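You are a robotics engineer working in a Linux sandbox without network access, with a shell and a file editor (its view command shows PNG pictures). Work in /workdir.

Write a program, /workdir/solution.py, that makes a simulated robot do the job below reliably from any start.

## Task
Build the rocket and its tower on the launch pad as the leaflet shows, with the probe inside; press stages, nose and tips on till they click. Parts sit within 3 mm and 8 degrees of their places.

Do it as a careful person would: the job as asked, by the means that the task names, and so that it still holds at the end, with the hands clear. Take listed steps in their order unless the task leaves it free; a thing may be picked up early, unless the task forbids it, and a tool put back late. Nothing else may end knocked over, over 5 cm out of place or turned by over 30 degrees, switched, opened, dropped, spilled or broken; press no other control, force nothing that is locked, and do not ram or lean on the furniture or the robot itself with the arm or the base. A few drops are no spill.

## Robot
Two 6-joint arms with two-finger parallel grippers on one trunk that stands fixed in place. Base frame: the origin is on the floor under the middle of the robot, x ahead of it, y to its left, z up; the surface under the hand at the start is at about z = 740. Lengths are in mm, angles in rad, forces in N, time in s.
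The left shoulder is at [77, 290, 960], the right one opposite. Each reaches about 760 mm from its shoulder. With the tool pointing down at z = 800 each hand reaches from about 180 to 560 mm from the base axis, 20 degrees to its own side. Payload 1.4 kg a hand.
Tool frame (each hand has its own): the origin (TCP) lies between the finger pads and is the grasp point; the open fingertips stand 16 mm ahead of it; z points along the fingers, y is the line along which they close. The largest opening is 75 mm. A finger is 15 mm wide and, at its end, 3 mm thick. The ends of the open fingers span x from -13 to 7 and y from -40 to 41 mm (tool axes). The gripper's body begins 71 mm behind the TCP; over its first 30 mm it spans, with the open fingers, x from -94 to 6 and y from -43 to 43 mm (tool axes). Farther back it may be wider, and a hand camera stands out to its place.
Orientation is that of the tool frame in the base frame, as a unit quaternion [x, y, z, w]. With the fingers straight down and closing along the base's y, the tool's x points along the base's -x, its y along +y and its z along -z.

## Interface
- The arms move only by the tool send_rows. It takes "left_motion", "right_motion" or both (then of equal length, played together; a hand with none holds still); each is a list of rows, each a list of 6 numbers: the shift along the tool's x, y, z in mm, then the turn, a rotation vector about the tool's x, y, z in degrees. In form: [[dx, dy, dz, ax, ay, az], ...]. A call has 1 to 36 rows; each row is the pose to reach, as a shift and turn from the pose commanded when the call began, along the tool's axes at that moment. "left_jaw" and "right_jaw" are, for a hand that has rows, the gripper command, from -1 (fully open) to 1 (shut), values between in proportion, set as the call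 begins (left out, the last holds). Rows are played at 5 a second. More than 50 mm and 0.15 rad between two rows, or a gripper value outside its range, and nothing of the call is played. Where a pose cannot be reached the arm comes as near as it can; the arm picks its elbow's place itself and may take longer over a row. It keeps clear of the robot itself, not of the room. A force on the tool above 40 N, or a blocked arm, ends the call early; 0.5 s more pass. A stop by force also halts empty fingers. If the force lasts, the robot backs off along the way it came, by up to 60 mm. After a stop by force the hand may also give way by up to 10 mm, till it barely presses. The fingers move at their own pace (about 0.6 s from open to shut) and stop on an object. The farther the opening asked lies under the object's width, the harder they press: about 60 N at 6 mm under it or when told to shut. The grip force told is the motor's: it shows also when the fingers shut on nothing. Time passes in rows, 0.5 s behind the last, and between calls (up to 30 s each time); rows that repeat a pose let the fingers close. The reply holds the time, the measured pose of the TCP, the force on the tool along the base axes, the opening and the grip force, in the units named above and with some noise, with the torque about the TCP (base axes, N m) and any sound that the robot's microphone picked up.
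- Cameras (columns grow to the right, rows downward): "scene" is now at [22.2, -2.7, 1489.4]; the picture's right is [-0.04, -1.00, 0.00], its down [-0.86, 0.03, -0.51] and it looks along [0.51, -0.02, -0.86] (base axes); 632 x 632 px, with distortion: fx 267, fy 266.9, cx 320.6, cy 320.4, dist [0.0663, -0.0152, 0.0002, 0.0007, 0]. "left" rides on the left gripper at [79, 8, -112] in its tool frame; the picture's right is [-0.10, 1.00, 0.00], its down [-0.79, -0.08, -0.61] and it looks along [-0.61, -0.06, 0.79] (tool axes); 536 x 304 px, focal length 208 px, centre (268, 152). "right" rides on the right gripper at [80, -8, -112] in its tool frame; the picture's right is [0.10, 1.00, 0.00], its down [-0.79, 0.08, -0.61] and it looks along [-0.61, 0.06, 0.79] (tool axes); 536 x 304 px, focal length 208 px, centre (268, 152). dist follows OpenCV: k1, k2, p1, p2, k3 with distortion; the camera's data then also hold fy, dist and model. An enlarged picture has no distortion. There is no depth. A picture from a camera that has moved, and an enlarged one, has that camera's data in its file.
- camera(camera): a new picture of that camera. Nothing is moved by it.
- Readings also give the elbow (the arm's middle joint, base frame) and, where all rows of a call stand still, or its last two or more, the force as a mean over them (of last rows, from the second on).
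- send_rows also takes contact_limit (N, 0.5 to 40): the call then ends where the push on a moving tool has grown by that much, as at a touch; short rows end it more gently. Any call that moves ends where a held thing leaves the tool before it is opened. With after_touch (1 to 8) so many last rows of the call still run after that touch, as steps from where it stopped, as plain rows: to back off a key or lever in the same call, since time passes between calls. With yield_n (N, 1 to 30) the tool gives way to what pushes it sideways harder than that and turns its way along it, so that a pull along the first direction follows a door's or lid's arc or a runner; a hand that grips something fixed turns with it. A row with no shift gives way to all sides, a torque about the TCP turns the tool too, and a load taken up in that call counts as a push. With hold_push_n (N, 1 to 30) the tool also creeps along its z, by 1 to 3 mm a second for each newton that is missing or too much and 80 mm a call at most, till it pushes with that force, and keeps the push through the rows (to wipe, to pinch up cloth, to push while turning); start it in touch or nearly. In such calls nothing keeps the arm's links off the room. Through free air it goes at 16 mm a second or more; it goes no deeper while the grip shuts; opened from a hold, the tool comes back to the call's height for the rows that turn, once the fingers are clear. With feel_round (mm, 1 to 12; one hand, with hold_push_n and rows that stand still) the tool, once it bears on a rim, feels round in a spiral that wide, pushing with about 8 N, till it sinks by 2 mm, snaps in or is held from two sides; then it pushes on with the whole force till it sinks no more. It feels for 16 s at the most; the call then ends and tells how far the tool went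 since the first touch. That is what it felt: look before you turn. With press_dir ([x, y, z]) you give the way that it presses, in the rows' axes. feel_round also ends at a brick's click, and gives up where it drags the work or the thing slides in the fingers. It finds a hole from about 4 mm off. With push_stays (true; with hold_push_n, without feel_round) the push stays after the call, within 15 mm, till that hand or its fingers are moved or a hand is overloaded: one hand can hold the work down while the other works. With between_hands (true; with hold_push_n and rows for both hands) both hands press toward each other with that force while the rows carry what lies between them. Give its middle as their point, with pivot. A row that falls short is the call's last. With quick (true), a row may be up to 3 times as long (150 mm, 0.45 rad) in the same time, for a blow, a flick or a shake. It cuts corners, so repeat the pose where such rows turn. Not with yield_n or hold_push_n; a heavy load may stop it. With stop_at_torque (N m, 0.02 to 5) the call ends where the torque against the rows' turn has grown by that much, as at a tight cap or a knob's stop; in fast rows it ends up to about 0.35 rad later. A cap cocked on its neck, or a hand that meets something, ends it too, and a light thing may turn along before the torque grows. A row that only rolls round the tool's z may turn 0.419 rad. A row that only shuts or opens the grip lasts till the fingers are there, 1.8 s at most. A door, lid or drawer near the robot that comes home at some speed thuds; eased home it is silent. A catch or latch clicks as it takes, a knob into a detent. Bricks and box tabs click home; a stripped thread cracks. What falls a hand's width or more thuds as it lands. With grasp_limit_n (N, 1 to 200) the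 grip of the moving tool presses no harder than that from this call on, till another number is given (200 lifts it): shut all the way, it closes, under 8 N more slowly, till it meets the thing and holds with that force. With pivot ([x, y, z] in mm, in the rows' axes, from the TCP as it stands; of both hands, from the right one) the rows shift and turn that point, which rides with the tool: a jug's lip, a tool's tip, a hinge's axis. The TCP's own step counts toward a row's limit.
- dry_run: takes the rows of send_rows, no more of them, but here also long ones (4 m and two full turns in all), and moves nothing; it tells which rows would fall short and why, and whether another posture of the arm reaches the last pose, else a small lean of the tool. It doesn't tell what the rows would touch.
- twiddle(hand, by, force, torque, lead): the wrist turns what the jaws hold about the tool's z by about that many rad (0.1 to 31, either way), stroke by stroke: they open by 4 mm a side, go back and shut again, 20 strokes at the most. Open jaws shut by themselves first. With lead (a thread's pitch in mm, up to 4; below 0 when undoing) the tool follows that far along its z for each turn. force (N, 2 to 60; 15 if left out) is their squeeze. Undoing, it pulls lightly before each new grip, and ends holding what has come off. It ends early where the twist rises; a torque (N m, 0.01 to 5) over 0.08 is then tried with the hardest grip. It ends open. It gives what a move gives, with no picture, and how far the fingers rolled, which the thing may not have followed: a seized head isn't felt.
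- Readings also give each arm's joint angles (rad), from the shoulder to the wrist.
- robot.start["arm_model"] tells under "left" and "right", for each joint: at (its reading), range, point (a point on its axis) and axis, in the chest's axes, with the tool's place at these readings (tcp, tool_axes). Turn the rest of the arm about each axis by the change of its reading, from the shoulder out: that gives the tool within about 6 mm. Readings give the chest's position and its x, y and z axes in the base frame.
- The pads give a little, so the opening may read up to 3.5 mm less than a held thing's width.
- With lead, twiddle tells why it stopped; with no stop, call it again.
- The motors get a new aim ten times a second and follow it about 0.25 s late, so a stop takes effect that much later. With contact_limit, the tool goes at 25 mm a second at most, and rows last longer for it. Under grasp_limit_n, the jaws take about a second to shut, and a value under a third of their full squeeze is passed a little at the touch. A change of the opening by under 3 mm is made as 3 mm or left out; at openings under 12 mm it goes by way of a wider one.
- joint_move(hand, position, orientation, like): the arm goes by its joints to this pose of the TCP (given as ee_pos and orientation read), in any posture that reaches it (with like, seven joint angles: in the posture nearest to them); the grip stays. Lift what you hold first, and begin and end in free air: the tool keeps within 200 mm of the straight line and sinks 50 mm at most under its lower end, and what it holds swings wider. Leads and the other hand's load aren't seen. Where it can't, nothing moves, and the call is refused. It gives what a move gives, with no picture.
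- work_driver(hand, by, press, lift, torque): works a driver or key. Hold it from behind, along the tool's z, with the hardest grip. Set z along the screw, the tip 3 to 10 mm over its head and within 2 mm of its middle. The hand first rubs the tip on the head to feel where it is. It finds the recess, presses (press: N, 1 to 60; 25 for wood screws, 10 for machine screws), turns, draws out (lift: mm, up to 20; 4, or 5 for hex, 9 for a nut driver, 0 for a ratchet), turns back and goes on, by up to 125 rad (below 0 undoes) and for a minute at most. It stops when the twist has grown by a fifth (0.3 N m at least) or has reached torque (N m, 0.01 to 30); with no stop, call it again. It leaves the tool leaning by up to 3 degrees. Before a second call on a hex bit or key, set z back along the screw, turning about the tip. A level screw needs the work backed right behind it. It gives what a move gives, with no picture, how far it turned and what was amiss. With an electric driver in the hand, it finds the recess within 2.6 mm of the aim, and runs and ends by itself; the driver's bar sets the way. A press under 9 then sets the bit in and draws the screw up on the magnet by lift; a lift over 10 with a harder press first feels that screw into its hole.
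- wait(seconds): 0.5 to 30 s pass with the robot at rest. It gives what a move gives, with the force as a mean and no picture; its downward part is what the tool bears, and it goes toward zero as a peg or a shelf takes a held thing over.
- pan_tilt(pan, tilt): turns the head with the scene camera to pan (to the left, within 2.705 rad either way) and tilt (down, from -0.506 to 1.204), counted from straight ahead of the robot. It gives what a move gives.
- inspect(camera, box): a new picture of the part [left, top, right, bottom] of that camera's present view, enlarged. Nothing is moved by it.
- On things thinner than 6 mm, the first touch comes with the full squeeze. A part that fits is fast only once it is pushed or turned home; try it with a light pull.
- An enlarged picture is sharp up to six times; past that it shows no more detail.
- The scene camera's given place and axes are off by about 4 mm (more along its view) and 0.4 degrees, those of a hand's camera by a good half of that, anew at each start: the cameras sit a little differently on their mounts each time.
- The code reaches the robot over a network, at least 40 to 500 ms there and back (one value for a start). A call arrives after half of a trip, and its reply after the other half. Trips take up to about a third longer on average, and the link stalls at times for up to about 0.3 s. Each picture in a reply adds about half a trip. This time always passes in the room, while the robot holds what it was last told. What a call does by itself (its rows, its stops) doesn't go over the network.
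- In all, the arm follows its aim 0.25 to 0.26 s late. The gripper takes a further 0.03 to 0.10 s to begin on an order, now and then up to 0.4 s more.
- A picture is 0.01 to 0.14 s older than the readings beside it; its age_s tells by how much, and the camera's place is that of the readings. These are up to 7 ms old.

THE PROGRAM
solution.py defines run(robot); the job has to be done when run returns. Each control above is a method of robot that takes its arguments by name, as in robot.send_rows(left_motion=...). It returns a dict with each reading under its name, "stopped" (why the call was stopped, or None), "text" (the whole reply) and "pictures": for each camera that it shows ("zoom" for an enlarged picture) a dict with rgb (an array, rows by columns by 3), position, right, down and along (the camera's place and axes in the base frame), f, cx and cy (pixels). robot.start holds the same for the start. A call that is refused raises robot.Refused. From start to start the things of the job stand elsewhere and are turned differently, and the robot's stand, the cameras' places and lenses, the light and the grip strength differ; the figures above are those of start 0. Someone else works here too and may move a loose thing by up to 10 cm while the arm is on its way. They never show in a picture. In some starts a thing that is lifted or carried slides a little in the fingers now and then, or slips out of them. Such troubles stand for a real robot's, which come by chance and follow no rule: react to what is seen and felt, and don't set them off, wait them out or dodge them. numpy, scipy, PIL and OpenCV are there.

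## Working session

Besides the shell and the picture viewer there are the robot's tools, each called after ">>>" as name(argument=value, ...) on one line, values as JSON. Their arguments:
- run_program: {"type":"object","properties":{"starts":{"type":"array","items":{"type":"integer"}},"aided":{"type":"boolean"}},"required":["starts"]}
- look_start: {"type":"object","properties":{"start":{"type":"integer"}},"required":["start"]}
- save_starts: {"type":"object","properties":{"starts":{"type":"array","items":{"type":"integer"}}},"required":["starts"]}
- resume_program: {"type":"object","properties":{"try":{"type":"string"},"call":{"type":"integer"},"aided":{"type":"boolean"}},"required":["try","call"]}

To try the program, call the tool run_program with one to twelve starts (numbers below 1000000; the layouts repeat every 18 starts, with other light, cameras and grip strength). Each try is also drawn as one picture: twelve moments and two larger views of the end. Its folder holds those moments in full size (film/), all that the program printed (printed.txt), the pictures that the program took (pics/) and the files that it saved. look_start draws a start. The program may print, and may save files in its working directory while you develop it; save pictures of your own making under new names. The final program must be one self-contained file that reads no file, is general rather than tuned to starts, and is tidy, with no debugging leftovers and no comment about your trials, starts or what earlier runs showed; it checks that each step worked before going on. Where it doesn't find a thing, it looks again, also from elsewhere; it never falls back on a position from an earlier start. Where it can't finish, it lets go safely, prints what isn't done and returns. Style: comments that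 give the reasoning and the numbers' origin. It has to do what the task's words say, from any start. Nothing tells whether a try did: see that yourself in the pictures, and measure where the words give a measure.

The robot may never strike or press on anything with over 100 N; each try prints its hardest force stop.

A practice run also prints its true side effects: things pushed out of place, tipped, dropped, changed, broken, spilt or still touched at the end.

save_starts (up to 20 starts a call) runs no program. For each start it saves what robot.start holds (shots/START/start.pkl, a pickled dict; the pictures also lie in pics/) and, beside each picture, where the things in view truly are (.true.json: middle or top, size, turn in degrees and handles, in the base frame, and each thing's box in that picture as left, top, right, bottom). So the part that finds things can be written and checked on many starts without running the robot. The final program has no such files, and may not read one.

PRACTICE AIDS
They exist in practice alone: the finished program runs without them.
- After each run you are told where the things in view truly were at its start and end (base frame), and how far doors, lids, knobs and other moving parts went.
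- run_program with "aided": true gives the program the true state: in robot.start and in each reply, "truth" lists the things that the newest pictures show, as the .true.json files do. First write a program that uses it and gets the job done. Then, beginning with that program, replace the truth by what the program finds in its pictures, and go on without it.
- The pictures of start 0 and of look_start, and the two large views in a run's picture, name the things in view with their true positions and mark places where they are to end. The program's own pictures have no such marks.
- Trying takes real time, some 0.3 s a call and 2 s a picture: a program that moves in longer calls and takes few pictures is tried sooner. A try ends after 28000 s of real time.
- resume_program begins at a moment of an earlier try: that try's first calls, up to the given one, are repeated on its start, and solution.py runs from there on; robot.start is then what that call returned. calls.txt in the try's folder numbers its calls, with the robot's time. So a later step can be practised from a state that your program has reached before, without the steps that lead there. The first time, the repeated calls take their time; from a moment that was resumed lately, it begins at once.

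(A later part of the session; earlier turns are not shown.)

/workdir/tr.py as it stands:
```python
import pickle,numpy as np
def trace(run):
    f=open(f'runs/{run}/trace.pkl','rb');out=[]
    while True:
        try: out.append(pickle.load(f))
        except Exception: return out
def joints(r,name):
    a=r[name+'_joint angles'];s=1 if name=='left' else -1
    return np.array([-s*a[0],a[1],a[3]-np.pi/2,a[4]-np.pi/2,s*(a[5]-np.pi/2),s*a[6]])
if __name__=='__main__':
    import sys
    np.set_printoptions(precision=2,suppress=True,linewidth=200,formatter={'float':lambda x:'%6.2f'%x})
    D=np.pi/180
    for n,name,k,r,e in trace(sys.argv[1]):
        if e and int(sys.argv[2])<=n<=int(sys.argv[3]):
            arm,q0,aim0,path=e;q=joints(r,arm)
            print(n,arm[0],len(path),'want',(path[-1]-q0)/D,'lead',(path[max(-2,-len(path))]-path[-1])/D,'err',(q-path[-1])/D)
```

```bash
cd /workdir && cat src/p6_arm.py src/p5_belief.py
```

```text
# ---------------------------------------------------------------------------
# An arm: where its tool truly is, and how to bring it somewhere against the joints' friction
# ---------------------------------------------------------------------------

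STIFFNESS = np.array([80, 80, 80, 20, 10, 10.0])            # N m/rad: torque told over the joint's lag
FRICTION = np.array([0.55, 0.5, 1.0, 0.75, 0.72, 0.68]) * DEG   # lead that keeps an unloaded joint moving
FRICTION_PER_LOAD = np.array([0, 0.09, 0, 0.4, 0, 0]) * DEG     # more of it for each N m
STEP_SCATTER = np.array([0.12, 0.25, 0.3, 0.18, 0.1, 0.11]) * DEG   # a joint sticks and slips by this much
GIVE = np.array([0, 0.04, 0.03, 0.45, 0.5, 0]) * DEG        # the link behind a motor sags so much a N m
PLAY = np.array([0.16, 0.04, 0.01, 0.02, 0.06, 0.06]) * DEG     # and trails it by so much when driven
DRIFT = np.array([0.1, 0.06, 0.06, 0.12, 0.1, 0.1]) * DEG   # what these leave unexplained
# An aim that lies 120 to 150 mm beyond the tool for 0.4 s counts as a blocked arm; 70 mm give about 12 N.
SAFE_LEAD, LASTING_LEAD = 100.0, 70.0
JOINT_SETS = np.array(list(itertools.product((0.0, 1.0), repeat=6)))


def friction(q):
    return FRICTION + FRICTION_PER_LOAD * np.abs(gravity_torques(q))


def shortfall(q):
    """As the elbow nears straight, the hand truly stays behind its reading, toward the shoulder. This gives
    the way (..., 3) and the share of that, which falls to a third with each 11 degrees of bend."""
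    places = joint_frames(q)[..., :3, 3]
    bend = np.abs(q[..., 2:3] + np.arctan2(LINKS[2, 0], LINKS[2, 2]))
    return unit(places[..., 1, :] - places[..., 3, :]) * np.exp(-bend / (11 * DEG))


class Setback(Exception):
    """Something is not as expected: the table has to be looked at again before the next try."""


class Mishap(Setback):
    """A setback that says nothing against the way that was chosen."""


class Arm:
    """In the filter it has its shortfall, and four errors a joint: zero, give, play and a drift that fades with travel."""

    def __init__(self, robot, belief, name):
        self.robot, self.belief, self.name = robot, belief, name
        self.side = 1 if name == 'left' else -1
        self.base = shift(60, 300 * self.side, 960)
        self.shoulder = Frame(belief, None, self.base, spread((0.3, 0.7, 0.1), 3.5))
        self.errors = np.array([np.zeros(6), GIVE, PLAY, np.zeros(6)])
        self.short = 8.0
        self.slot = belief.enrol(self, 25)
        belief.reset(self.slot, np.diag(np.r_[10, np.array([1.2, 1.2, 1.2, 2.5, 2.5, 2.5]) * DEG, 0.6 * GIVE,
                                              0.5 * PLAY, DRIFT] ** 2))
        self.stickiness = np.ones((2, 6))       # a factor on the friction, learnt for each way of turning
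        self.in_step, self.calls = True, 0      # is `aim` the commanded pose? for how many calls has it been?
        self.q = self.aim = None
        self.held = self.width = None           # the body in the hand, and the opening that goes with it
        self.sound = self.slipped = False       # is the hold fit to seat it? has it given way?
        self.clicks = 0
        self.take_readings(robot.start)
        self.view = Picture(robot.start['pictures'][name])
        self.mount = inverse(self.base @ forward(self.q)) @ self.view.given
        self.mount_samples = 1
        self.camera = Frame(belief, self, self.mount, spread(0.3, 2.0))
        self.park = np.array([1.2 * self.side, -0.15, 0.15, -0.25, 0, 0])

    # -- where it is --

    def parked(self):
        return np.abs(self.q - self.park).max() < 0.1

    def correct(self, step):
        self.short += step[0]
        self.errors += step[1:].reshape(4, 6)

    def error_terms(self, q, lead):
        return np.array([np.ones(6), gravity_torques(q), -np.clip(lead / (0.25 * DEG), -1, 1), np.ones(6)])

    def true_joints(self):
        return self.q + (self.errors * self.error_terms(self.q, self.aim - self.q)).sum(0)

    def root(self):
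        return self.shoulder.world() @ shift(*self.short * shortfall(self.q))

    def world(self):
        return self.root() @ forward(self.true_joints())

    def world_screws(self):
        return adjoint(self.root()) @ screws(self.true_joints())

    def jacobian(self):
        J = self.shoulder.jacobian()
        J[:, self.slot] = np.c_[np.r_[0, 0, 0, shortfall(self.q)],
                                np.tile(self.world_screws(), 4) * self.error_terms(self.q, self.aim - self.q).ravel()]
        return J

    def joints_for(self, T):
        """The readings at which the tool truly has the poses T; NaN where it cannot."""
        T = inverse(self.shoulder.world()) @ T
        T[..., :3, 3] -= max(self.short, 0) * shortfall(backward(T))
        q = backward(T)
        if q.ndim == 1 and np.isfinite(q).all():
            return q - (self.errors * self.error_terms(q, 0 * q)).sum(0)
        return q - self.errors[0]

    def set_joints(self, q, read_pose):
        """The pose that is read is finer than the joints' three decimals, and refines them."""
        T = self.base @ forward(q)
        J = adjoint(inverse(T) @ self.base) @ screws(q) / spread(0.05, 0.1)[:, None]
        miss = twist_of(inverse(T) @ read_pose) / spread(0.05, 0.1)
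        q = q + np.linalg.solve(J.T @ J + np.eye(6) / (0.05 * DEG) ** 2, J.T @ miss)
        if self.q is None:
            self.aim = q
        else:
            # The first joint crosses its play within half a degree; the rest changes with the posture.
            moved = np.abs(q - self.q)
            keep = np.exp(-moved.max() / (25 * DEG) - moved / (np.array([1, 6, 6, 3, 3, 3]) * DEG))
            drift = slice(self.slot.stop - 6, self.slot.stop)
            self.errors[3] *= keep
            self.belief.P[drift] *= keep[:, None]
            self.belief.P[:, drift] *= keep
            self.belief.P[drift, drift] += np.diag((1 - keep ** 2) * DRIFT ** 2)
            short = self.slot.start
            self.belief.P[short, short] += (1 - keep[2]) * max(6 ** 2 - self.belief.P[short, short], 0)
        self.q = q

    def take_readings(self, reply):
        a = reply[self.name + '_joint angles']
        q = np.array([-self.side * a[0], a[1], a[3] - np.pi / 2, a[4] - np.pi / 2,
                      self.side * (a[5] - np.pi / 2), self.side * a[6]])
        self.set_joints(q, pose(Rotation.from_quat(reply[self.name + '_orientation']).as_matrix(),
                                reply[self.name + '_ee_pos']))
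        self.opening = reply[self.name + '_gripper_width']
        self.listen(reply)

    def listen(self, reply):
        self.clicks += any(line.startswith('heard') and ('snap' in line or 'click' in line)
                           for line in reply['text'].splitlines())
        DEV.reply(self, reply)  # dev

    def loosen(self, angle):
        """Under a push the links give by more than is reckoned with."""
        drift = slice(self.slot.stop - 6, self.slot.stop)
        self.belief.P[drift, drift] += angle ** 2 * np.eye(6)

    def picture(self, box=None):
        """A picture from the hand. Its pose is the freshest reading of the arm."""
        reply = self.robot.inspect(camera=self.name, box=box) if box else self.robot.camera(camera=self.name)
        picture = Picture(reply['pictures']['zoom' if box else self.name])
        self.listen(reply)
        self.mount_samples += 1
        seen = inverse(self.base @ forward(self.q) @ self.mount) @ picture.given
        self.mount = self.mount @ small_pose(twist_of(seen) / self.mount_samples)
        self.set_joints(self.q, picture.given @ inverse(self.mount))
        return picture

    def own_shapes(self, tool):
        """What the hand's camera sees of the robot."""
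        return [(shape, tool @ shift(0, side * self.opening / 2, 0))
                for shape, side in zip(FINGER_SHAPES, (1, -1))] + [(PALM_SHAPE, tool), (CROSSBAR_SHAPE, np.eye(4))]

    # -- moving it --

    def send(self, aims, **options):
        """Plays joint aims as rows, with more rows put in where a step is too long for one. False if it was stopped."""
        path, last = [], self.aim
        for aim in np.clip(aims, Q_MIN - [0, 0, 0.06, 0, 0, 0], Q_MAX):
            step = twist_of(inverse(forward(last)) @ forward(aim))
            n = int(max(np.linalg.norm(step[:3]) / 0.135, np.linalg.norm(step[3:]) / 45) / (3 if 'quick' in options else 1)) + 1
            path += [last + (aim - last) * (k + 1) / n for k in range(n)]
            last = aim
        for k in range(0, len(path), 36):
            rows = [twist_of(T) for T in inverse(forward(self.aim)) @ forward(path[k:k + 36])]
            DEV.extra = (self.name, self.q, self.aim, np.array(path[k:k + 36]))  # dev
            reply = self.robot.send_rows(**{self.name + '_motion': [[*map(float, r[3:]), *map(float, r[:3] / DEG)]
                                                                    for r in rows]}, **options)
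            self.aim, self.calls = path[k:k + 36][-1], self.calls + 1
            self.take_readings(reply)
            if reply['stopped'] or 'out of reach' in reply['text']:
                self.aim, self.in_step = self.q, False
                self.resync()
                if self.held and 'left the tool' in str(reply['stopped']):
                    self.slipped = True
                    raise Mishap(f'the {self.held.kind.name} has slipped out')
                return False
        return True

    def resync(self):
        """Sets the commanded pose anew, by joint_move: after a stop it is not known, and rows, which are
        all relative, let it stray by a millimetre in some hundred calls. An elbow that has come
        too near to straight is bent again by drawing the hand in."""
        q = self.q
        if q[2] < Q_MIN[2]:
            q = backward(shift(*-3 * unit(joint_frames(q)[3, :3, 3])) @ forward(q))
        T = self.base @ forward(q)
        like = [-self.side * q[0], q[1], 0, q[2] + np.pi / 2, q[3] + np.pi / 2, self.side * q[4] + np.pi / 2, self.side * q[5]]
        try:
            reply = self.robot.joint_move(hand=self.name, position=T[:3, 3].tolist(), like=[*map(float, like)],
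                                          orientation=Rotation.from_matrix(T[:3, :3]).as_quat().tolist())
        except self.robot.Refused as refusal:  # dev
            DEV.log('    !! refused', refusal)  # dev
            return  # dev
        except self.robot.Refused:
            return
        self.aim, self.in_step, self.calls = q, True, 0
        self.take_readings(reply)

    def lead(self, q, way):
        """How far the aim has to run ahead of joints that turn this way (+1, -1 or 0)."""
        return way * friction(q) * np.where(way > 0, *self.stickiness)

    def follow(self, waypoints, step, free=True, again=True, **options):
        """Goes through joint waypoints at `step` mm a row (one number, or one a waypoint), speeding up and
        slowing down gently. Where the way is `free`, how short it falls corrects the leads."""
        points = np.vstack([self.q, np.clip(waypoints, Q_MIN, Q_MAX)])
        dense = np.vstack([np.linspace(a, b, 8, endpoint=False) for a, b in itertools.pairwise(points)] + [points[-1]])
        tools = forward(dense)
        strides = np.maximum(np.linalg.norm(np.diff(tools[:, :3, 3], axis=0), axis=1),
                             np.linalg.norm(np.diff(tools[:, :3, :3], axis=0), axis=(1, 2)) * 220) + 1e-9
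        along = np.cumsum(strides) - strides / 2
        limits = np.repeat(np.broadcast_to(step, len(waypoints)), 8) ** 2.0
        limits[[0, -1]] = np.minimum(limits[[0, -1]], [0.4 * limits[0], 16])
        # From row to row the pace changes by 7 mm at most.
        pace = np.sqrt((limits + 14 * np.abs(along - along[:, None])).min(1))
        rows = np.r_[0, np.cumsum(strides / pace)]
        times = np.linspace(0, rows[-1], int(rows[-1]) + 2)[1:]
        path = np.array([np.interp(times, rows, joint) for joint in dense.T]).T
        aims, way, reached = [], np.zeros(6), self.q
        for q, ahead in zip(path, np.vstack([path[1:], path[-1:]])):
            starts = np.abs(ahead - reached) > 0.06 * DEG
            way = np.where(starts, np.sign(ahead - reached), way)
            reached = np.where(starts, q, reached)
            aims.append(q + self.lead(q, way))
        start, goal = self.q, points[-1]
        # At rest the joints are left unloaded, but for the first one: it stays on one side of its play.
        rest = np.zeros(6)
        rest[0] = 0.25 * DEG * (way[0] or np.sign(self.aim[0] - self.q[0]))
        if not self.send(aims + [aims[-1], goal + rest], **options):
            raise Setback(f'the {self.name} arm was stopped on its way')
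        astray = np.linalg.norm(twist_of(inverse(forward(goal)) @ forward(self.q)) / spread(6, 30)) > 1
        if astray and again and self.in_step:
            return self.follow([goal], 8.0, free=False, again=False)     # a stretched arm lags, or swings too far
        if astray or not self.in_step:
            self.in_step = False
            self.resync()
            raise Setback(f'the {self.name} arm did not get where it was sent')
        if free:
            self.learn(way * (np.abs(goal - start) > 0.06 * DEG), start, goal)

    def learn(self, way, start, goal):
        """A joint that fell short needs more lead; one that did not even start, at least 0.2 degrees more."""
        short = np.clip((goal - self.q) * way, -0.5 * DEG, 0.6 * DEG)
        stuck = np.abs(self.q - start) < np.minimum(0.3 * np.abs(goal - start), 0.15 * DEG)
        more = 0.4 * np.where(stuck, np.maximum(short, 0.5 * DEG), short) / friction(goal)
        self.stickiness = np.clip(self.stickiness + more * [way > 0, way < 0], 0.4, 2.5)

    def joints_above(self, T, height):
        """The joints for the highest pose, up to `height` mm over T, that the arm reaches."""
        for h in np.arange(height, -3, -3):
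            q = self.joints_for(shift(0, 0, h) @ T)
            if np.isfinite(q).all() and (q > Q_MIN).all() and (q < Q_MAX).all():
                return q
        raise Setback(f'the {self.name} arm does not reach')

    def line_to(self, T, step=15.0, free=True):
        """Moves the tool straight to a pose, or as far toward it as the arm reaches."""
        start = self.world()
        twist = twist_of(inverse(start) @ T)
        n = int(np.linalg.norm(twist[3:]) / 8) + 1
        path = np.array([self.joints_for(start @ small_pose(twist * (k + 1) / n)) for k in range(n)])
        path = path[((path > Q_MIN - 0.03) & (path < Q_MAX + 0.03)).all(1)]
        if len(path):
            self.follow(path, step, free)

    def miss(self, T, point):
        """The turn and the shift of a point of the tool (base axes) that would bring it to T,
        and what each joint does toward them."""
        now = self.world()
        place = apply(now, point)
        turn = Rotation.from_matrix(T[:3, :3] @ now[:3, :3].T).as_rotvec()
        return np.r_[turn, apply(T, point) - place], adjoint(shift(*-place)) @ self.world_screws()

    def nudge(self, miss, J, weigh):
        """One small correction; True if none is needed. `weigh` takes a miss to multiples of what
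        is allowed. Each joint that moves adds its scatter, so the best set of joints is sought."""
        miss, J = weigh @ miss, weigh @ J
        if miss @ miss < 1:
            return True
        lever = (J * J).sum(0)
        sets = J * JOINT_SETS[:, None]
        steps = np.linalg.solve(sets.transpose(0, 2, 1) @ sets + np.diag(1e-4 * lever + 0.05 / DEG ** 2),
                                (miss @ sets)[..., None])[..., 0]
        cost = ((miss - steps @ J.T) ** 2).sum(1) + 0.5 * JOINT_SETS @ (lever * STEP_SCATTER ** 2)
        step = steps[1 + cost[1:].argmin()]
        self.follow([self.q + np.where(step == 0, 0, np.sign(step) * np.maximum(np.abs(step), 0.1 * DEG))], 15.0)
        return False

    def jaw(self, opening):
        """The option of send_rows that sets an opening (mm; 0 squeezes)."""
        return {self.name + '_jaw': float(np.clip(1 - 2 * opening / FULL_OPENING, -1, 1))}

    def grip(self, opening):
        self.send([self.aim], **self.jaw(opening))

    def push(self, q, force, point, jab=False):
        """Aims so far beyond the joints q that their springs put a pure force (N, base axes) on a point of
        the tool. It comes and goes in small steps, since the joints do not all follow equally fast.
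        An arm that gets blocked after a call's last row has its aim reset without a word, and the rows that
        should ease it would then pull. So no more than LASTING_LEAD is left standing when a call ends."""
        J = adjoint(shift(*-apply(self.world(), point)))[3:] @ self.world_screws()
        lead = J.T @ force / 1000 * (1 / STIFFNESS + GIVE)
        full, run_up, lasting = (q + lead * most / max(np.linalg.norm(J @ lead), most)
                                 for most in (1000, SAFE_LEAD, LASTING_LEAD))

        def ramp(a, b):
            return list(np.linspace(a, b, min(int(np.linalg.norm(J @ (b - a)) / 7) + 2, 15) + 1)[1:])

        if np.allclose(full, lasting):
            return self.send(ramp(self.aim, full) + [full])
        if jab:
            return self.send(ramp(self.aim, run_up) + [run_up] + [full] * 3 + ramp(full, lasting), quick=True)
        return self.send(ramp(self.aim, full) + [full] * 3 + ramp(full, lasting) + [lasting])


# ---------------------------------------------------------------------------
# What is known: one Kalman filter holds the errors of the arms, of the cameras and of all poses,
# so that each picture improves both the things in it and the arm that carries the camera.
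# ---------------------------------------------------------------------------

def spread(turn, move):
    """Standard deviations of a twist, from degrees and mm (one number, or one an axis)."""
    return np.r_[np.broadcast_to(turn, 3) * DEG, np.broadcast_to(move, 3)]


class Belief:
    SIZE = 300      # six numbers for each frame and 25 for each arm, with room to spare

    def __init__(self):
        self.P = np.zeros((self.SIZE, self.SIZE))
        self.members, self.used = [], 0

    def enrol(self, member, count):
        self.members.append(member)
        self.used += count
        return slice(self.used - count, self.used)

    def reset(self, slot, covariance):
        self.P[slot], self.P[:, slot] = 0, 0
        self.P[slot, slot] = covariance

    def update(self, A, information, pull):
        """Takes in a measurement of A x, given in information form about the present values."""
        PA = self.P @ A.T
        damping = np.linalg.inv(np.eye(len(A)) + information @ A @ PA)
        step = PA @ damping @ pull
        self.P -= PA @ damping @ information @ PA.T
        self.P = (self.P + self.P.T) / 2
        for member in self.members:
            member.correct(step[member.slot])


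class Frame:
    """An estimated pose T in a parent frame (None: the base). Its error is a twist in itself."""

    def __init__(self, belief, parent, T, sigma):
        self.belief, self.slot = belief, belief.enrol(self, 6)
        self.put(parent, T, sigma)

    def put(self, parent, T, sigma, axes=np.eye(4)):
        """Starts afresh; `sigma` holds along `axes`, a pose in this frame."""
        self.parent, self.T = parent, T
        self.belief.reset(self.slot, 0)
        self.loosen(sigma, axes)

    def loosen(self, sigma, axes=np.eye(4)):
        B = adjoint(axes) * sigma
        self.belief.P[self.slot, self.slot] += B @ B.T

    def settle(self, T, sigma):
        """Takes it as known, to `sigma`, that the pose is T."""
        A = np.eye(Belief.SIZE)[self.slot]
        self.belief.update(A, np.diag(sigma ** -2), twist_of(inverse(self.T) @ T) / sigma ** 2)

    def correct(self, step):
        self.T = self.T @ small_pose(step)

    def world(self):
        return self.parent.world() @ self.T if self.parent else self.T

    def jacobian(self):
        """This frame's twist in the base frame for each error in the filter."""
        J = self.parent.jacobian() if self.parent else np.zeros((6, Belief.SIZE))
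        J[:, self.slot] += adjoint(self.world())
        return J


class Body(Frame):
    """A thing on the table, in the rack, in a hand or on the rocket."""

    def __init__(self, belief, kind, parent=None, T=np.eye(4), sigma=np.zeros(6)):
        self.kind = kind
        self.built = False          # has it been put in its place, and checked there?
        self.clicked = False
        self.lost = parent is None
        self.doubts = 0             # pictures in a row that should have shown it and did not
        super().__init__(belief, parent, T, sigma)

    def relabel(self, turn):
        """Turns its frame by one of the turns after which it is the same."""
        self.T, A, P = self.T @ turn, adjoint(inverse(turn)), self.belief.P
        P[self.slot] = A @ P[self.slot]
        P[:, self.slot] = P[:, self.slot] @ A.T

    def line(self):
        """It, and the bodies that it stands on."""
        return [self] + (self.parent.line() if isinstance(self.parent, Body) else [])


class Fit:
    """Moves some things as one, by a twist in the frame `pivot`, till their edges lie on those in
    a picture. `prior` is the twist's covariance. `share` is the part of the edges that is met,
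    each counting as clearly as it would show; in `plain_share` all count alike."""

    FEWEST = 12     # edge points under which a picture tells nothing

    def __init__(self, picture, camera, things, moving, pivot, prior, rng):
        self.picture, self.camera, self.things, self.moving, self.pivot = picture, camera, things, moving, pivot
        self.twist, self.information = np.zeros(6), np.zeros((6, 6))
        self.share = self.plain_share = self.count = 0
        values, vectors = np.linalg.eigh(prior)
        self.root = vectors * np.sqrt(np.maximum(values, 1e-14))    # twist = root @ (unit normal numbers)
        self.normal_twist = np.zeros(6)
        edges = self.edges(3.0)
        if edges is not None and self.blur(edges) > 1.5:
            self.search(rng)
            edges = self.edges(3.0)
        if edges is not None:
            self.refine(edges)

    def poses(self):
        M = self.pivot @ small_pose(self.twist) @ inverse(self.pivot)
        return [M @ T if i in self.moving else T for i, (_, T) in enumerate(self.things)]

    def edges(self, spacing):
        things = [(shape, T) for (shape, _), T in zip(self.things, self.poses())]
        edges = Edges(self.picture, self.camera, things, self.moving, spacing)
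        return edges if len(edges.pixel) >= self.FEWEST * 3 / spacing else None

    def slopes(self, edges):
        return edges.jacobian() @ adjoint(inverse(self.camera) @ self.pivot) @ self.root

    def blur(self, edges):
        """How far (px) the edges may be off."""
        return np.sqrt((self.slopes(edges) ** 2).sum(1).mean())

    def search(self, rng):
        """Draws poses from the prior, then ever closer round the best ones."""
        edges = self.edges(5.0)
        if edges is None:
            return
        edges.keep(rng.permutation(len(edges.pixel))[:160])
        local = apply(inverse(self.pivot) @ self.camera, edges.seen)
        to_camera = inverse(self.camera) @ self.pivot
        blur, scale, best = self.blur(edges), 1.3, np.zeros((1, 6))
        while True:
            draws = np.vstack([best, best[rng.integers(len(best), size=900)] + scale * rng.standard_normal((900, 6))])
            twists = draws @ self.root.T
            moved = local @ Rotation.from_rotvec(twists[:, :3]).as_matrix().transpose(0, 2, 1) + twists[:, None, 3:]
            pixels = self.picture.pixels(apply(to_camera, moved)).transpose(1, 0, 2)
            score = edges.score(pixels, max(1.0, 0.3 * scale * blur)) - 0.004 * (draws ** 2).sum(1)
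            best = draws[np.argsort(-score)[:12]]
            if scale * blur < 2.5:
                break
            scale *= 0.5
        self.normal_twist = best[0]
        self.twist = self.root @ self.normal_twist

    def refine(self, edges):
        for reach in (4, 3, 2, 2):
            edges.place(self.camera, self.poses())
            offset, strength = edges.match(reach)
            noise = max(0.45, reach / 4)
            # Neighbouring points share their errors: four of them count as one.
            weight = strength * (strength > 0.1) / (1 + (offset / noise) ** 2) ** 2 / noise ** 2 / 4
            J = edges.jacobian() @ adjoint(inverse(self.camera) @ self.pivot)
            # Blur lets a whole outline swell or shrink by half a pixel: a thin part's width tells nothing of its distance.
            swell = weight * edges.outward
            weighted = J.T * weight - np.outer(J.T @ swell, swell) / (swell @ edges.outward + 1 / 0.5 ** 2)
            self.information = weighted @ J
            self.pull = weighted @ offset + self.information @ self.twist
            self.normal_twist = np.linalg.solve(np.eye(6) + self.root.T @ self.information @ self.root,
                                                self.root.T @ self.pull)
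            self.twist = self.root @ self.normal_twist
        met = (strength > self.picture.faintest) & (np.abs(offset) < 1.3)
        self.share, self.plain_share, self.count = np.average(met, weights=edges.clear), met.mean(), len(met)
        self.surprise = np.linalg.norm(self.normal_twist)

    def measurement(self, floor):
        """Information and pull, allowing for an error of `floor` in the shape itself."""
        damping = np.linalg.inv(np.eye(6) + self.information * floor ** 2)
        return damping @ self.information, damping @ self.pull
```

```bash
cd /workdir && cat hooks.py body.py body_h.py mk2.sh mkh.sh resume.sh resumeh.sh lib.py ed.py v.sh; cat src/p0_head.py
```

```text
import pickle,time,os,traceback
from PIL import Image
class Dev:
    n=0;t0=time.time();f=None;save=True;plans=0;last=None
    def log(s,*a):
        if s.f is None: s.f=open('log.txt','w');np.set_printoptions(precision=2,suppress=True,linewidth=190)
        print(*[round(float(x),2) if isinstance(x,(float,np.floating)) else x for x in a],file=s.f,flush=True)
    def clock(s): return round(time.time()-s.t0)
    def reply(s,arm,r):
        if arm.name+'_contact_force' in r: s.last=r
        for l in r['text'].split('\n'):
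            if l.startswith(('heard','stopped')): s.log('    !!',l)
    def checkpoint(s,job):
        os.makedirs('ck',exist_ok=True);G=globals();names={id(v):k for k,v in G.items() if isinstance(v,(type,Kind))}
        class P(pickle.Pickler):
            def persistent_id(p,o):
                if o is job.robot: return 'ROBOT'
                if isinstance(o,Picture): o.blurred={};o.rgb=o.rgb[:1,:1]
                return names.get(id(o)) if isinstance(o,Kind) or (isinstance(o,type) and o.__module__==Kind.__module__) else None
        with open('ck/%d.pkl'%s.calls,'wb') as f: P(f).dump(job)
    def restore(s,path,robot):
        G=globals()
        class U(pickle.Unpickler):
            def persistent_load(u,k): return robot if k=='ROBOT' else G[k]
        if robot is not None: robot.n=s.calls=int(os.path.basename(path)[:-4])
        return U(open(path,'rb')).load()
    def force(s,arm): return s.last[arm.name+'_contact_force']
    def plan(s,plan,tiles):
        s.plans+=1
        if s.plans==1: pickle.dump([dict(rgb=t.rgb.astype('u1'),f=t.f,cx=t.centre[0]+.5,cy=t.centre[1]+.5,position=t.given[:3,3],right=t.given[:3,0],down=t.given[:3,1],along=t.given[:3,2]) for t in tiles],open('tiles.pkl','wb'))
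    def observed(s,job,pic,camera,bodies):
        s.n+=1
        s.log('      pic',s.n,' '.join('%s:%d/%.2f/%.1f'%(b.kind.name[:4]+b.kind.name[-1],*b.last) for b in bodies if getattr(b,'last',(0,))[0]))
        truth=getattr(job.robot,'truth',None)
        if truth:
            for b in bodies[-1:]:
                if getattr(b,'last',(0,))[0] and len(bodies)<25:
                    c=apply(b.world(),b.kind.shape.centre)
                    t=min(truth,key=lambda t:np.linalg.norm(c-t['centre']))
                    if np.linalg.norm(c-t['centre'])<15: s.log('      pic err',b.kind.name,c-t['centre'],'tilt',np.degrees(np.arccos(min(b.world()[2,2],1))),t['tilt'])
        if not s.save: return
        arm=camera.parent
        if arm and not np.abs(pic.turn-np.eye(4)).any():
            pickle.dump(dict(n=s.n,pic=s.pics,cam=camera.world()@pic.turn,tool=arm.world(),opening=arm.opening,bodies=[(b.kind.name,b.world(),b.built,b is arm.held,getattr(b,'last',None) if b in bodies else None) for b in job.bodies()]),s.sf);s.sf.flush()
        th=job.things(camera.parent);E=Edges(pic,camera.world()@pic.turn,th,range(len(th)))
        im=pic.rgb.clip(0,255).astype('u1').copy()
        if len(E.pixel):
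            off,st=E.match(2.5)
            for p,o,t in zip(E.pixel,off,st): cv2.circle(im,tuple(np.round(p*4).astype(int).tolist()),2,(0,255,0) if t>.2 and abs(o)<1.3 else (255,0,255),-1,cv2.LINE_AA,2)
        cv2.putText(im,str(s.n),(4,16),0,.5,(0,255,255))
        os.makedirs('ov',exist_ok=True);Image.fromarray(im).save('ov/%03d.jpg'%s.n,quality=88)
DEV=Dev()
class Spy:
    """Wraps the robot; keeps a trace of all calls and logs unusual reply lines."""
    STD=('clock','left_','right_','chest','head pan','left joints allow','right joints allow','heard','stopped','stops so far')
    def __init__(s,robot):
        s._r=robot;s.start=robot.start;s.Refused=robot.Refused;s.n=0;s.f=open('trace.pkl','wb');DEV.sf=open('scenes2.pkl','wb');DEV.pics=-1;s.truth=None
    def __getattr__(s,name):
        fn=getattr(s._r,name)
        def call(**k):
            r=fn(**k);s.n+=1
            if 'truth' in r: s.truth=r['truth']
            odd=[l for l in r['text'].split('\n') if l.strip() and not l.startswith(s.STD)]
            if name in('camera','inspect'): DEV.pics+=1
            else:
                for l in odd: DEV.log('    ##',s.n,name,l[:260])
            pickle.dump((s.n,name,k,{a:b for a,b in r.items() if a!='pictures'},DEV.extra),s.f);s.f.flush();DEV.extra=None
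            DEV.calls=s.n
            return r
        return call
DEV.extra=None;DEV.calls=0
def run(robot):
    job=Job(Spy(robot))
    try:
        job.work();job.finish()
    except Exception:
        DEV.log(traceback.format_exc());raise
    DEV.log('end',DEV.clock())
def run(robot):
    import inspect
    job=Job(Spy(robot))
    rng=np.random.default_rng(int(robot.start['left_ee_pos'][0]*10)+int(robot.start['right_ee_pos'][1]*10)%97+SEED)
    harness(job,rng)
    try:
        if job.prepare(): build_on(job)
    except Exception:
        DEV.log(traceback.format_exc());raise
    DEV.log('end',DEV.clock())
def build_on(job):
    while True:
        job.build()
        if not (steps:=job.open_steps()): break
        step=steps[0];print('FAILED',step,STEPS[step][0].name);DEV.log('!! FAILED',step,STEPS[step][0].name)
        job.skip.add(step)
        for k,(_,below,_) in enumerate(STEPS):
            if below in job.skip: job.skip.add(k)
        for arm in job.arms:
            with contextlib.suppress(Setback):
                if arm.held: job.lay_down(arm)
        for b in job.stock:
            if b.lost and b.kind is STEPS[step][0]: job.stock.remove(b);break
    print('drops',job.drops)
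def harness(job,rng):
    import inspect
    if not hasattr(job,'skip'): job.skip=set(range(20))-set(DO);job.drops=[]
    opened=Job.open_steps;send=Arm.send
    Job.open_steps=lambda s:[k for k in opened(s) if k not in s.skip]
    Job.last_step_for=lambda s,b:([k for k in s.open_steps() if STEPS[k][0] is b.kind] or [k for k in range(20) if STEPS[k][0] is b.kind])[-1]
    room_at=Job.room_at
    def room(s,step,body):
        skip=s.skip;s.skip={k for k in skip if k<step}
        try: return room_at(s,step,body)
        finally: s.skip=skip
    Job.room_at=room
    def sender(arm,aims,**options):
        body=arm.held;step=(job.open_steps() or [0])[0]
        if (body and len(aims)>12 and arm.sound and inspect.stack()[2].function=='move' and body.kind is STEPS[step][0] and job.drops.count(step)<DO[step]
                and body.world()[2,2]>.97):
            job.drops.append(step);k=int(rng.integers(3,6));job.moves[step]=0
            off=np.r_[0,0,0,rng.uniform(-.35,.35,2),0]
            aims=np.array(aims[:k+3])+np.minimum(np.arange(1,k+4)/k,1)[:,None]**2*off
            send(arm,aims[:k]);DEV.log('== DROP',body.kind.name,body.world()[:3,3],'call',DEV.calls)
            send(arm,aims[k:k+3],**arm.jaw(arm.opening+10))
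            arm.aim,arm.in_step=arm.q,False;arm.resync();arm.slipped=True
            raise Mishap(f'DROP {body.kind.name}')
        return send(arm,aims,**options)
    Arm.send=sender
#!/bin/bash
cd /workdir; cat src/p*.py hooks.py $1 > solution.py; python3 -m py_compile solution.py
#!/bin/bash
# mkh.sh SEED "{step:drops,...}"
cd /workdir; (cat body_h.py; echo "SEED=$1;DO=$2") > tmp/body_h.py; ./mk2.sh tmp/body_h.py
#!/bin/bash
# resume.sh RUN CALL : builds a solution.py that goes on from that checkpoint
cat > tmp/body_resume.py <<F
def run(robot):
    job=DEV.restore('/workdir/runs/$1/ck/$2.pkl',Spy(robot))
    try:
        job.complete();job.finish()
    except Exception:
        DEV.log(traceback.format_exc());raise
    DEV.log('end',DEV.clock())
F
./mk2.sh tmp/body_resume.py
#!/bin/bash
# resumeh.sh RUN CALL : like resume.sh, for a run of the drop harness
cd /workdir; (cat body_h.py; tail -1 runs/$1/solution.py; cat <<F
def run(robot):
    job=DEV.restore('/workdir/runs/$1/ck/$2.pkl',Spy(robot))
    harness(job,np.random.default_rng(1))
    try: build_on(job)
    except Exception:
        DEV.log(traceback.format_exc());raise
    DEV.log('end',DEV.clock())
F
) > tmp/body_resume.py; ./mk2.sh tmp/body_resume.py
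import glob,pickle,time,os,sys
for _f in sorted(glob.glob('/workdir/src/p*.py'))+['/workdir/hooks.py']: exec(compile(open(_f).read(),_f,'exec'))
np.set_printoptions(precision=2,suppress=True,linewidth=170)
DEV.f=sys.stdout;DEV.save=False
import json
def saved_picture(run,n):
    f=glob.glob(f'/workdir/runs/{run}/pics/{n:03d}_*.png')[0]
    d=json.load(open(f[:-3]+'json'));d['rgb']=np.array(Image.open(f).convert('RGB'));return Picture(d)
def saved_plan(run,job,first):
    """the survey whose tiles begin at or after call `first`"""
    tiles=[];n=first
    zooms=sorted(int(os.path.basename(f)[:3]) for f in glob.glob(f'/workdir/runs/{run}/pics/*_zoom.png'))
    for n in zooms:
        if n>=first and all(n+k in zooms for k in range(10)):
            while n in zooms: tiles.append(saved_picture(run,n));n+=1
            return table_plan(tiles,job.head.world())
def sub(path, old, new, count=1):
    s=open(path).read()
    assert s.count(old)>=1, (path, old)
    open(path,'w').write(s.replace(old,new,count))
def between(path, start, end, new):
    s=open(path).read()
    a=s.index(start);b=s.index(end,a) if end else len(s)
    open(path,'w').write(s[:a]+new+s[b:])
#!/bin/bash
# compact view of a log: v.sh run [from-pattern] [lines]
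sed -n "/${2:-.}/,\$p" runs/$1/log.txt | grep -v "found\|  pic \|travel\|stops so far" | awk '/hover/{h++;next} /slide|press/{n++;last=$0;next} {if(h)printf "      (%d hovers)\n",h; if(n)printf "      (%d) %s\n",n,last; h=0;n=0;print}' | sed 's/  */ /g' | cut -c1-${W:-130} | grep -v "lifted True\|gripped" | head -${3:-60}
import collections
import contextlib
import itertools

import cv2
import numpy as np
from scipy.spatial import ConvexHull
from scipy.spatial.transform import Rotation

# ---------------------------------------------------------------------------
# Poses (4 x 4 matrices, mm) and twists (turn in rad, then shift in mm)
# ---------------------------------------------------------------------------

TABLE_Z = 740.0
DEG = np.pi / 180


def pose(R=None, t=(0, 0, 0)):
    T = np.eye(4)
    if R is not None:
        T[:3, :3] = R
    T[:3, 3] = t
    return T


def shift(x, y, z):
    return pose(t=(x, y, z))


def rot(axis, angle):
    """A turn about the x (0), y (1) or z (2) axis."""
    T = np.eye(4)
    i, j = (axis + 1) % 3, (axis + 2) % 3
    T[i, i] = T[j, j] = np.cos(angle)
    T[j, i] = np.sin(angle)
    T[i, j] = -T[j, i]
    return T


def inverse(T):
    return pose(T[:3, :3].T, -T[:3, :3].T @ T[:3, 3])


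def apply(T, points):
    return np.asarray(points, float) @ T[:3, :3].T + T[:3, 3]


def small_pose(twist):
    return pose(Rotation.from_rotvec(twist[:3]).as_matrix(), twist[3:])


def twist_of(T):
    return np.r_[Rotation.from_matrix(T[:3, :3]).as_rotvec(), T[:3, 3]]


def adjoint(T):
    """Takes a twist in the frame T to the same twist in T's parent frame."""
    A = np.zeros((6, 6))
    A[:3, :3] = A[3:, 3:] = T[:3, :3]
    A[3:, :3] = np.cross(T[:3, 3], T[:3, :3].T).T
    return A


def unit(v):
    return v / (np.linalg.norm(v, axis=-1, keepdims=True) + 1e-12)


def wrap(angle, period=2 * np.pi):
    return (angle + period / 2) % period - period / 2


def yaw_of(T):
    return np.arctan2(T[1, 0], T[0, 0])


def on_table(x, y, yaw=0.0):
    return shift(x, y, TABLE_Z) @ rot(2, yaw)
```

```bash
cd /workdir && cat tmp/t72.py; OMP_NUM_THREADS=1 timeout 500 python3 tmp/t72.py 2>&1 | tail -40
```

```text
import sys,glob,os,re;sys.path.insert(0,'/workdir')
from tr import *
np.set_printoptions(precision=0,suppress=True,linewidth=220)
for run in sorted(os.listdir('runs')):
    if run.startswith('039') or not os.path.exists(f'runs/{run}/trace.pkl') or not os.path.exists(f'runs/{run}/log.txt'): continue
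    L=open(f'runs/{run}/log.txt').read()
    if 'left the tool' not in L: continue
    T=trace(run)
    for i,(n,name,k,r,e) in enumerate(T):
        if 'left the tool' in str(r['stopped']):
            arm=e[0];prev=next(x for x in T[i-1::-1] if x[4] and x[4][0]==arm)
            what=re.findall(r'== step \d+ deliver (\w+ ?\w*) (?:left|right).*call (\d+)',L);what=[w for w,c in what if int(c)<n][-1:]
            print(run,n,what,r['stopped'][:17],'of',len(e[3]),'from',np.array(prev[3][arm+'_ee_pos']),'to',np.array(r[arm+'_ee_pos']),'t',r['clock'],'w',prev[3][arm+'_gripper_width'],prev[3][arm+'_finger_force'])
024_start5 53 ['tail'] stopped in row 15 of 16 from [341.  96. 810.] to [ 557. -123.  832.] t 114.6 w 47.1 52.2
024_start5 73 ['tail'] stopped in row 5  of 33 from [ 438. -628.  869.] to [ 514. -503.  865.] t 140.6 w 23.0 52.3
024_start5 97 ['tail'] stopped in row 5  of 32 from [ 567. -499.  797.] to [ 540. -510.  845.] t 175.0 w 46.9 51.8
029_start38 766 ['tower arm'] stopped in row 5  of 5 from [412. 189. 761.] to [414. 190. 785.] t 1370.3 w 21.0 55.9
036_start54 562 ['tip'] stopped in row 6  of 22 from [ 450. -381.  790.] to [ 450. -380.  995.] t 1118.7 w 22.5 60.0
038_start56 40 ['tail'] stopped in row 7  of 22 from [413. 275. 808.] to [ 421.  270. 1031.] t 109.8 w 46.9 55.7
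038_start71 321 ['tail'] stopped in row 7  of 11 from [553.  71. 826.] to [556.  66. 859.] t 612.6 w 47.2 55.4
038_start83 156 ['fin'] stopped in row 6  of 9 from [595. 151. 942.] to [567.  35. 876.] t 292.6 w 3.2 52.0
040_start78 747 ['tower arm'] stopped in row 6  of 24 from [ 542. -173.  787.] to [ 523. -177.  999.] t 1333.4 w 13.0 54.0
040_start80 41 ['tail'] stopped in row 8  of 24 from [347. 303. 809.] to [ 378.  285. 1039.] t 118.6 w 47.0 57.0
042_start1 41 ['tail'] stopped in row 5  of 5 from [567. 210. 817.] to [590. 207. 961.] t 120.2 w 47.0 51.0
```

```bash
cd /workdir && cat src/p1_shapes.py | sed -n 1,162p | grep -n "^def \|^class \|^[A-Z_, ]* = " ; sed -n 60,120p src/p2_kinematics.py
```

```text
10:WALLS = np.array([(0, 0, 0), (135, 98, 31), (108, 77, 52), (159, 149, 143), (118, 36, 32), (41, 65, 121), (39, 32, 29),
13:TOPS = np.array([(0, 0, 0), (205, 163, 74), (154, 113, 77), (220, 219, 218), (169, 44, 46), (51, 94, 180), (56, 55, 56),
16:EDGE_STEP = 1.6     # mm between the points at which an edge is looked for
19:def fractions(length):
24:class Turned:
84:class Block:
118:def box(xs, ys, zs, colour, place=np.eye(4)):
122:def prism(outline, zs, colour, place=np.eye(4)):
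126:def square_post(half, z0, z1, bevel, colour):
132:QUARTERS = [rot(2, k * np.pi / 2) for k in range(4)]
135:class Shape:
155:def first_hit(hits):
def gravity_torques(q):
    """About what each joint carries (N m), with half a kilogram to a kilogram and a half a link."""
    frames = joint_frames(q)
    places = frames[:, :3, 3]
    centres = np.vstack([(places[:4] + places[1:5]) / 2, places[4], apply(frames[6], (-40, 0, -100))])
    weights = 9.81 * np.array([0, 1.5, 1.0, 0.5, 0.4, 0.75])
    loads = np.c_[-centres[:, 1], centres[:, 0], np.zeros((6, 3)), -np.ones(6)] * weights[:, None]
    return (screws(q).T * np.cumsum(loads[::-1], 0)[::-1]).sum(1) / 1000


def finger_back(z):
    """A finger is a wedge: straight at x = 7 on the camera's side, slanting on the other."""
    return np.interp(z, (-51, -39, 16), (-94, -60, -6))


def finger_thickness(z):
    return np.interp(z, (-60, 16), (27, 3))


def finger_balls():
    """Balls (x, y from the inner face, z, radius) that fill a finger."""
    balls = []
    for z, n in ((14.5, 3), (9, 4), (3, 4), (-4, 4), (-12, 4), (-21, 4), (-31, 4), (-43, 4), (-57, 5)):
        r = finger_thickness(z) / 2
        balls += [(x, r, z, r) for x in np.linspace(7.5 - 0.8 * r, finger_back(z) + 0.8 * r, n)]
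    return np.array(balls)


FINGER_BALLS = finger_balls()
# The gripper's plate and motors, and the camera on its stalk (tool frame).
HAND_BALLS = np.array([(x, y, -80, 17) for x in (-4, -28, -52, -76) for y in (-30, 0, 30)]
                      + [(-46, 0, z, 34) for z in (-108, -138, -166)] + [(-70, 0, -98, 22)]
                      + [(x, 0, -115, 10) for x in (8, 26, 44, 62)] + [(83, 0, -120, 15)]
                      + [(x, y, z, 3) for x, z in ((99, -121), (88, -107)) for y in (-16, 0, 16)], float)
# Balls along the links: (joint frame, x, y, z, radius).
LINK_BALLS = np.array([(3, 0, 0, 0, 48), (3, 0, 0, -45, 42), (3, 45, 0, -74, 38), (3, 80, 0, -74, 38)]
                      + [(2, x, 0, 60, 42) for x in (0, 50, 100, 150, 200)]
                      + [(1, 0, 0, z, 46) for z in (0, 60, 120, 180, 264)], float)


def hand_balls(tool, opening):
    """Centres (n, m, 3) and radii (m) of the balls that fill the hand at n tool poses."""
    local = np.zeros((len(tool), 2, len(FINGER_BALLS), 3)) + FINGER_BALLS[:, :3]
    local[..., 1] = (local[..., 1] + np.reshape(opening, (-1, 1, 1)) / 2) * [[1], [-1]]
    local = np.concatenate([local.reshape(len(tool), -1, 3), np.tile(HAND_BALLS[:, :3], (len(tool), 1, 1))], 1)
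    return (local @ tool[:, :3, :3].transpose(0, 2, 1) + tool[:, None, :3, 3],
            np.r_[FINGER_BALLS[:, 3], FINGER_BALLS[:, 3], HAND_BALLS[:, 3]])


def link_balls(shoulder, q):
    frames = (shoulder @ joint_frames(q))[:, LINK_BALLS[:, 0].astype(int)]
    return np.einsum('nmij,mj->nmi', frames[..., :3, :3], LINK_BALLS[:, 1:4]) + frames[..., :3, 3], LINK_BALLS[:, 4]


FINGER_SHAPES = [Shape([Block([(x, side * y, z) for z in (16, -50) for x in (7.3, finger_back(max(z, -39)))
                               for y in (0, finger_thickness(z))], RUBBER),
                        box((-94, 8), (0, side * 28), (-66, -44), UNKNOWN)]) for side in (1, -1)]
CROSSBAR_SHAPE = Shape([box((-155, 155), (-470, 470), (TABLE_Z, 865), UNKNOWN)])     # the robot's own, in the base frame
PALM_SHAPE = Shape([box((-94, 13), (-75, 75), (-90, -58), UNKNOWN)])
```

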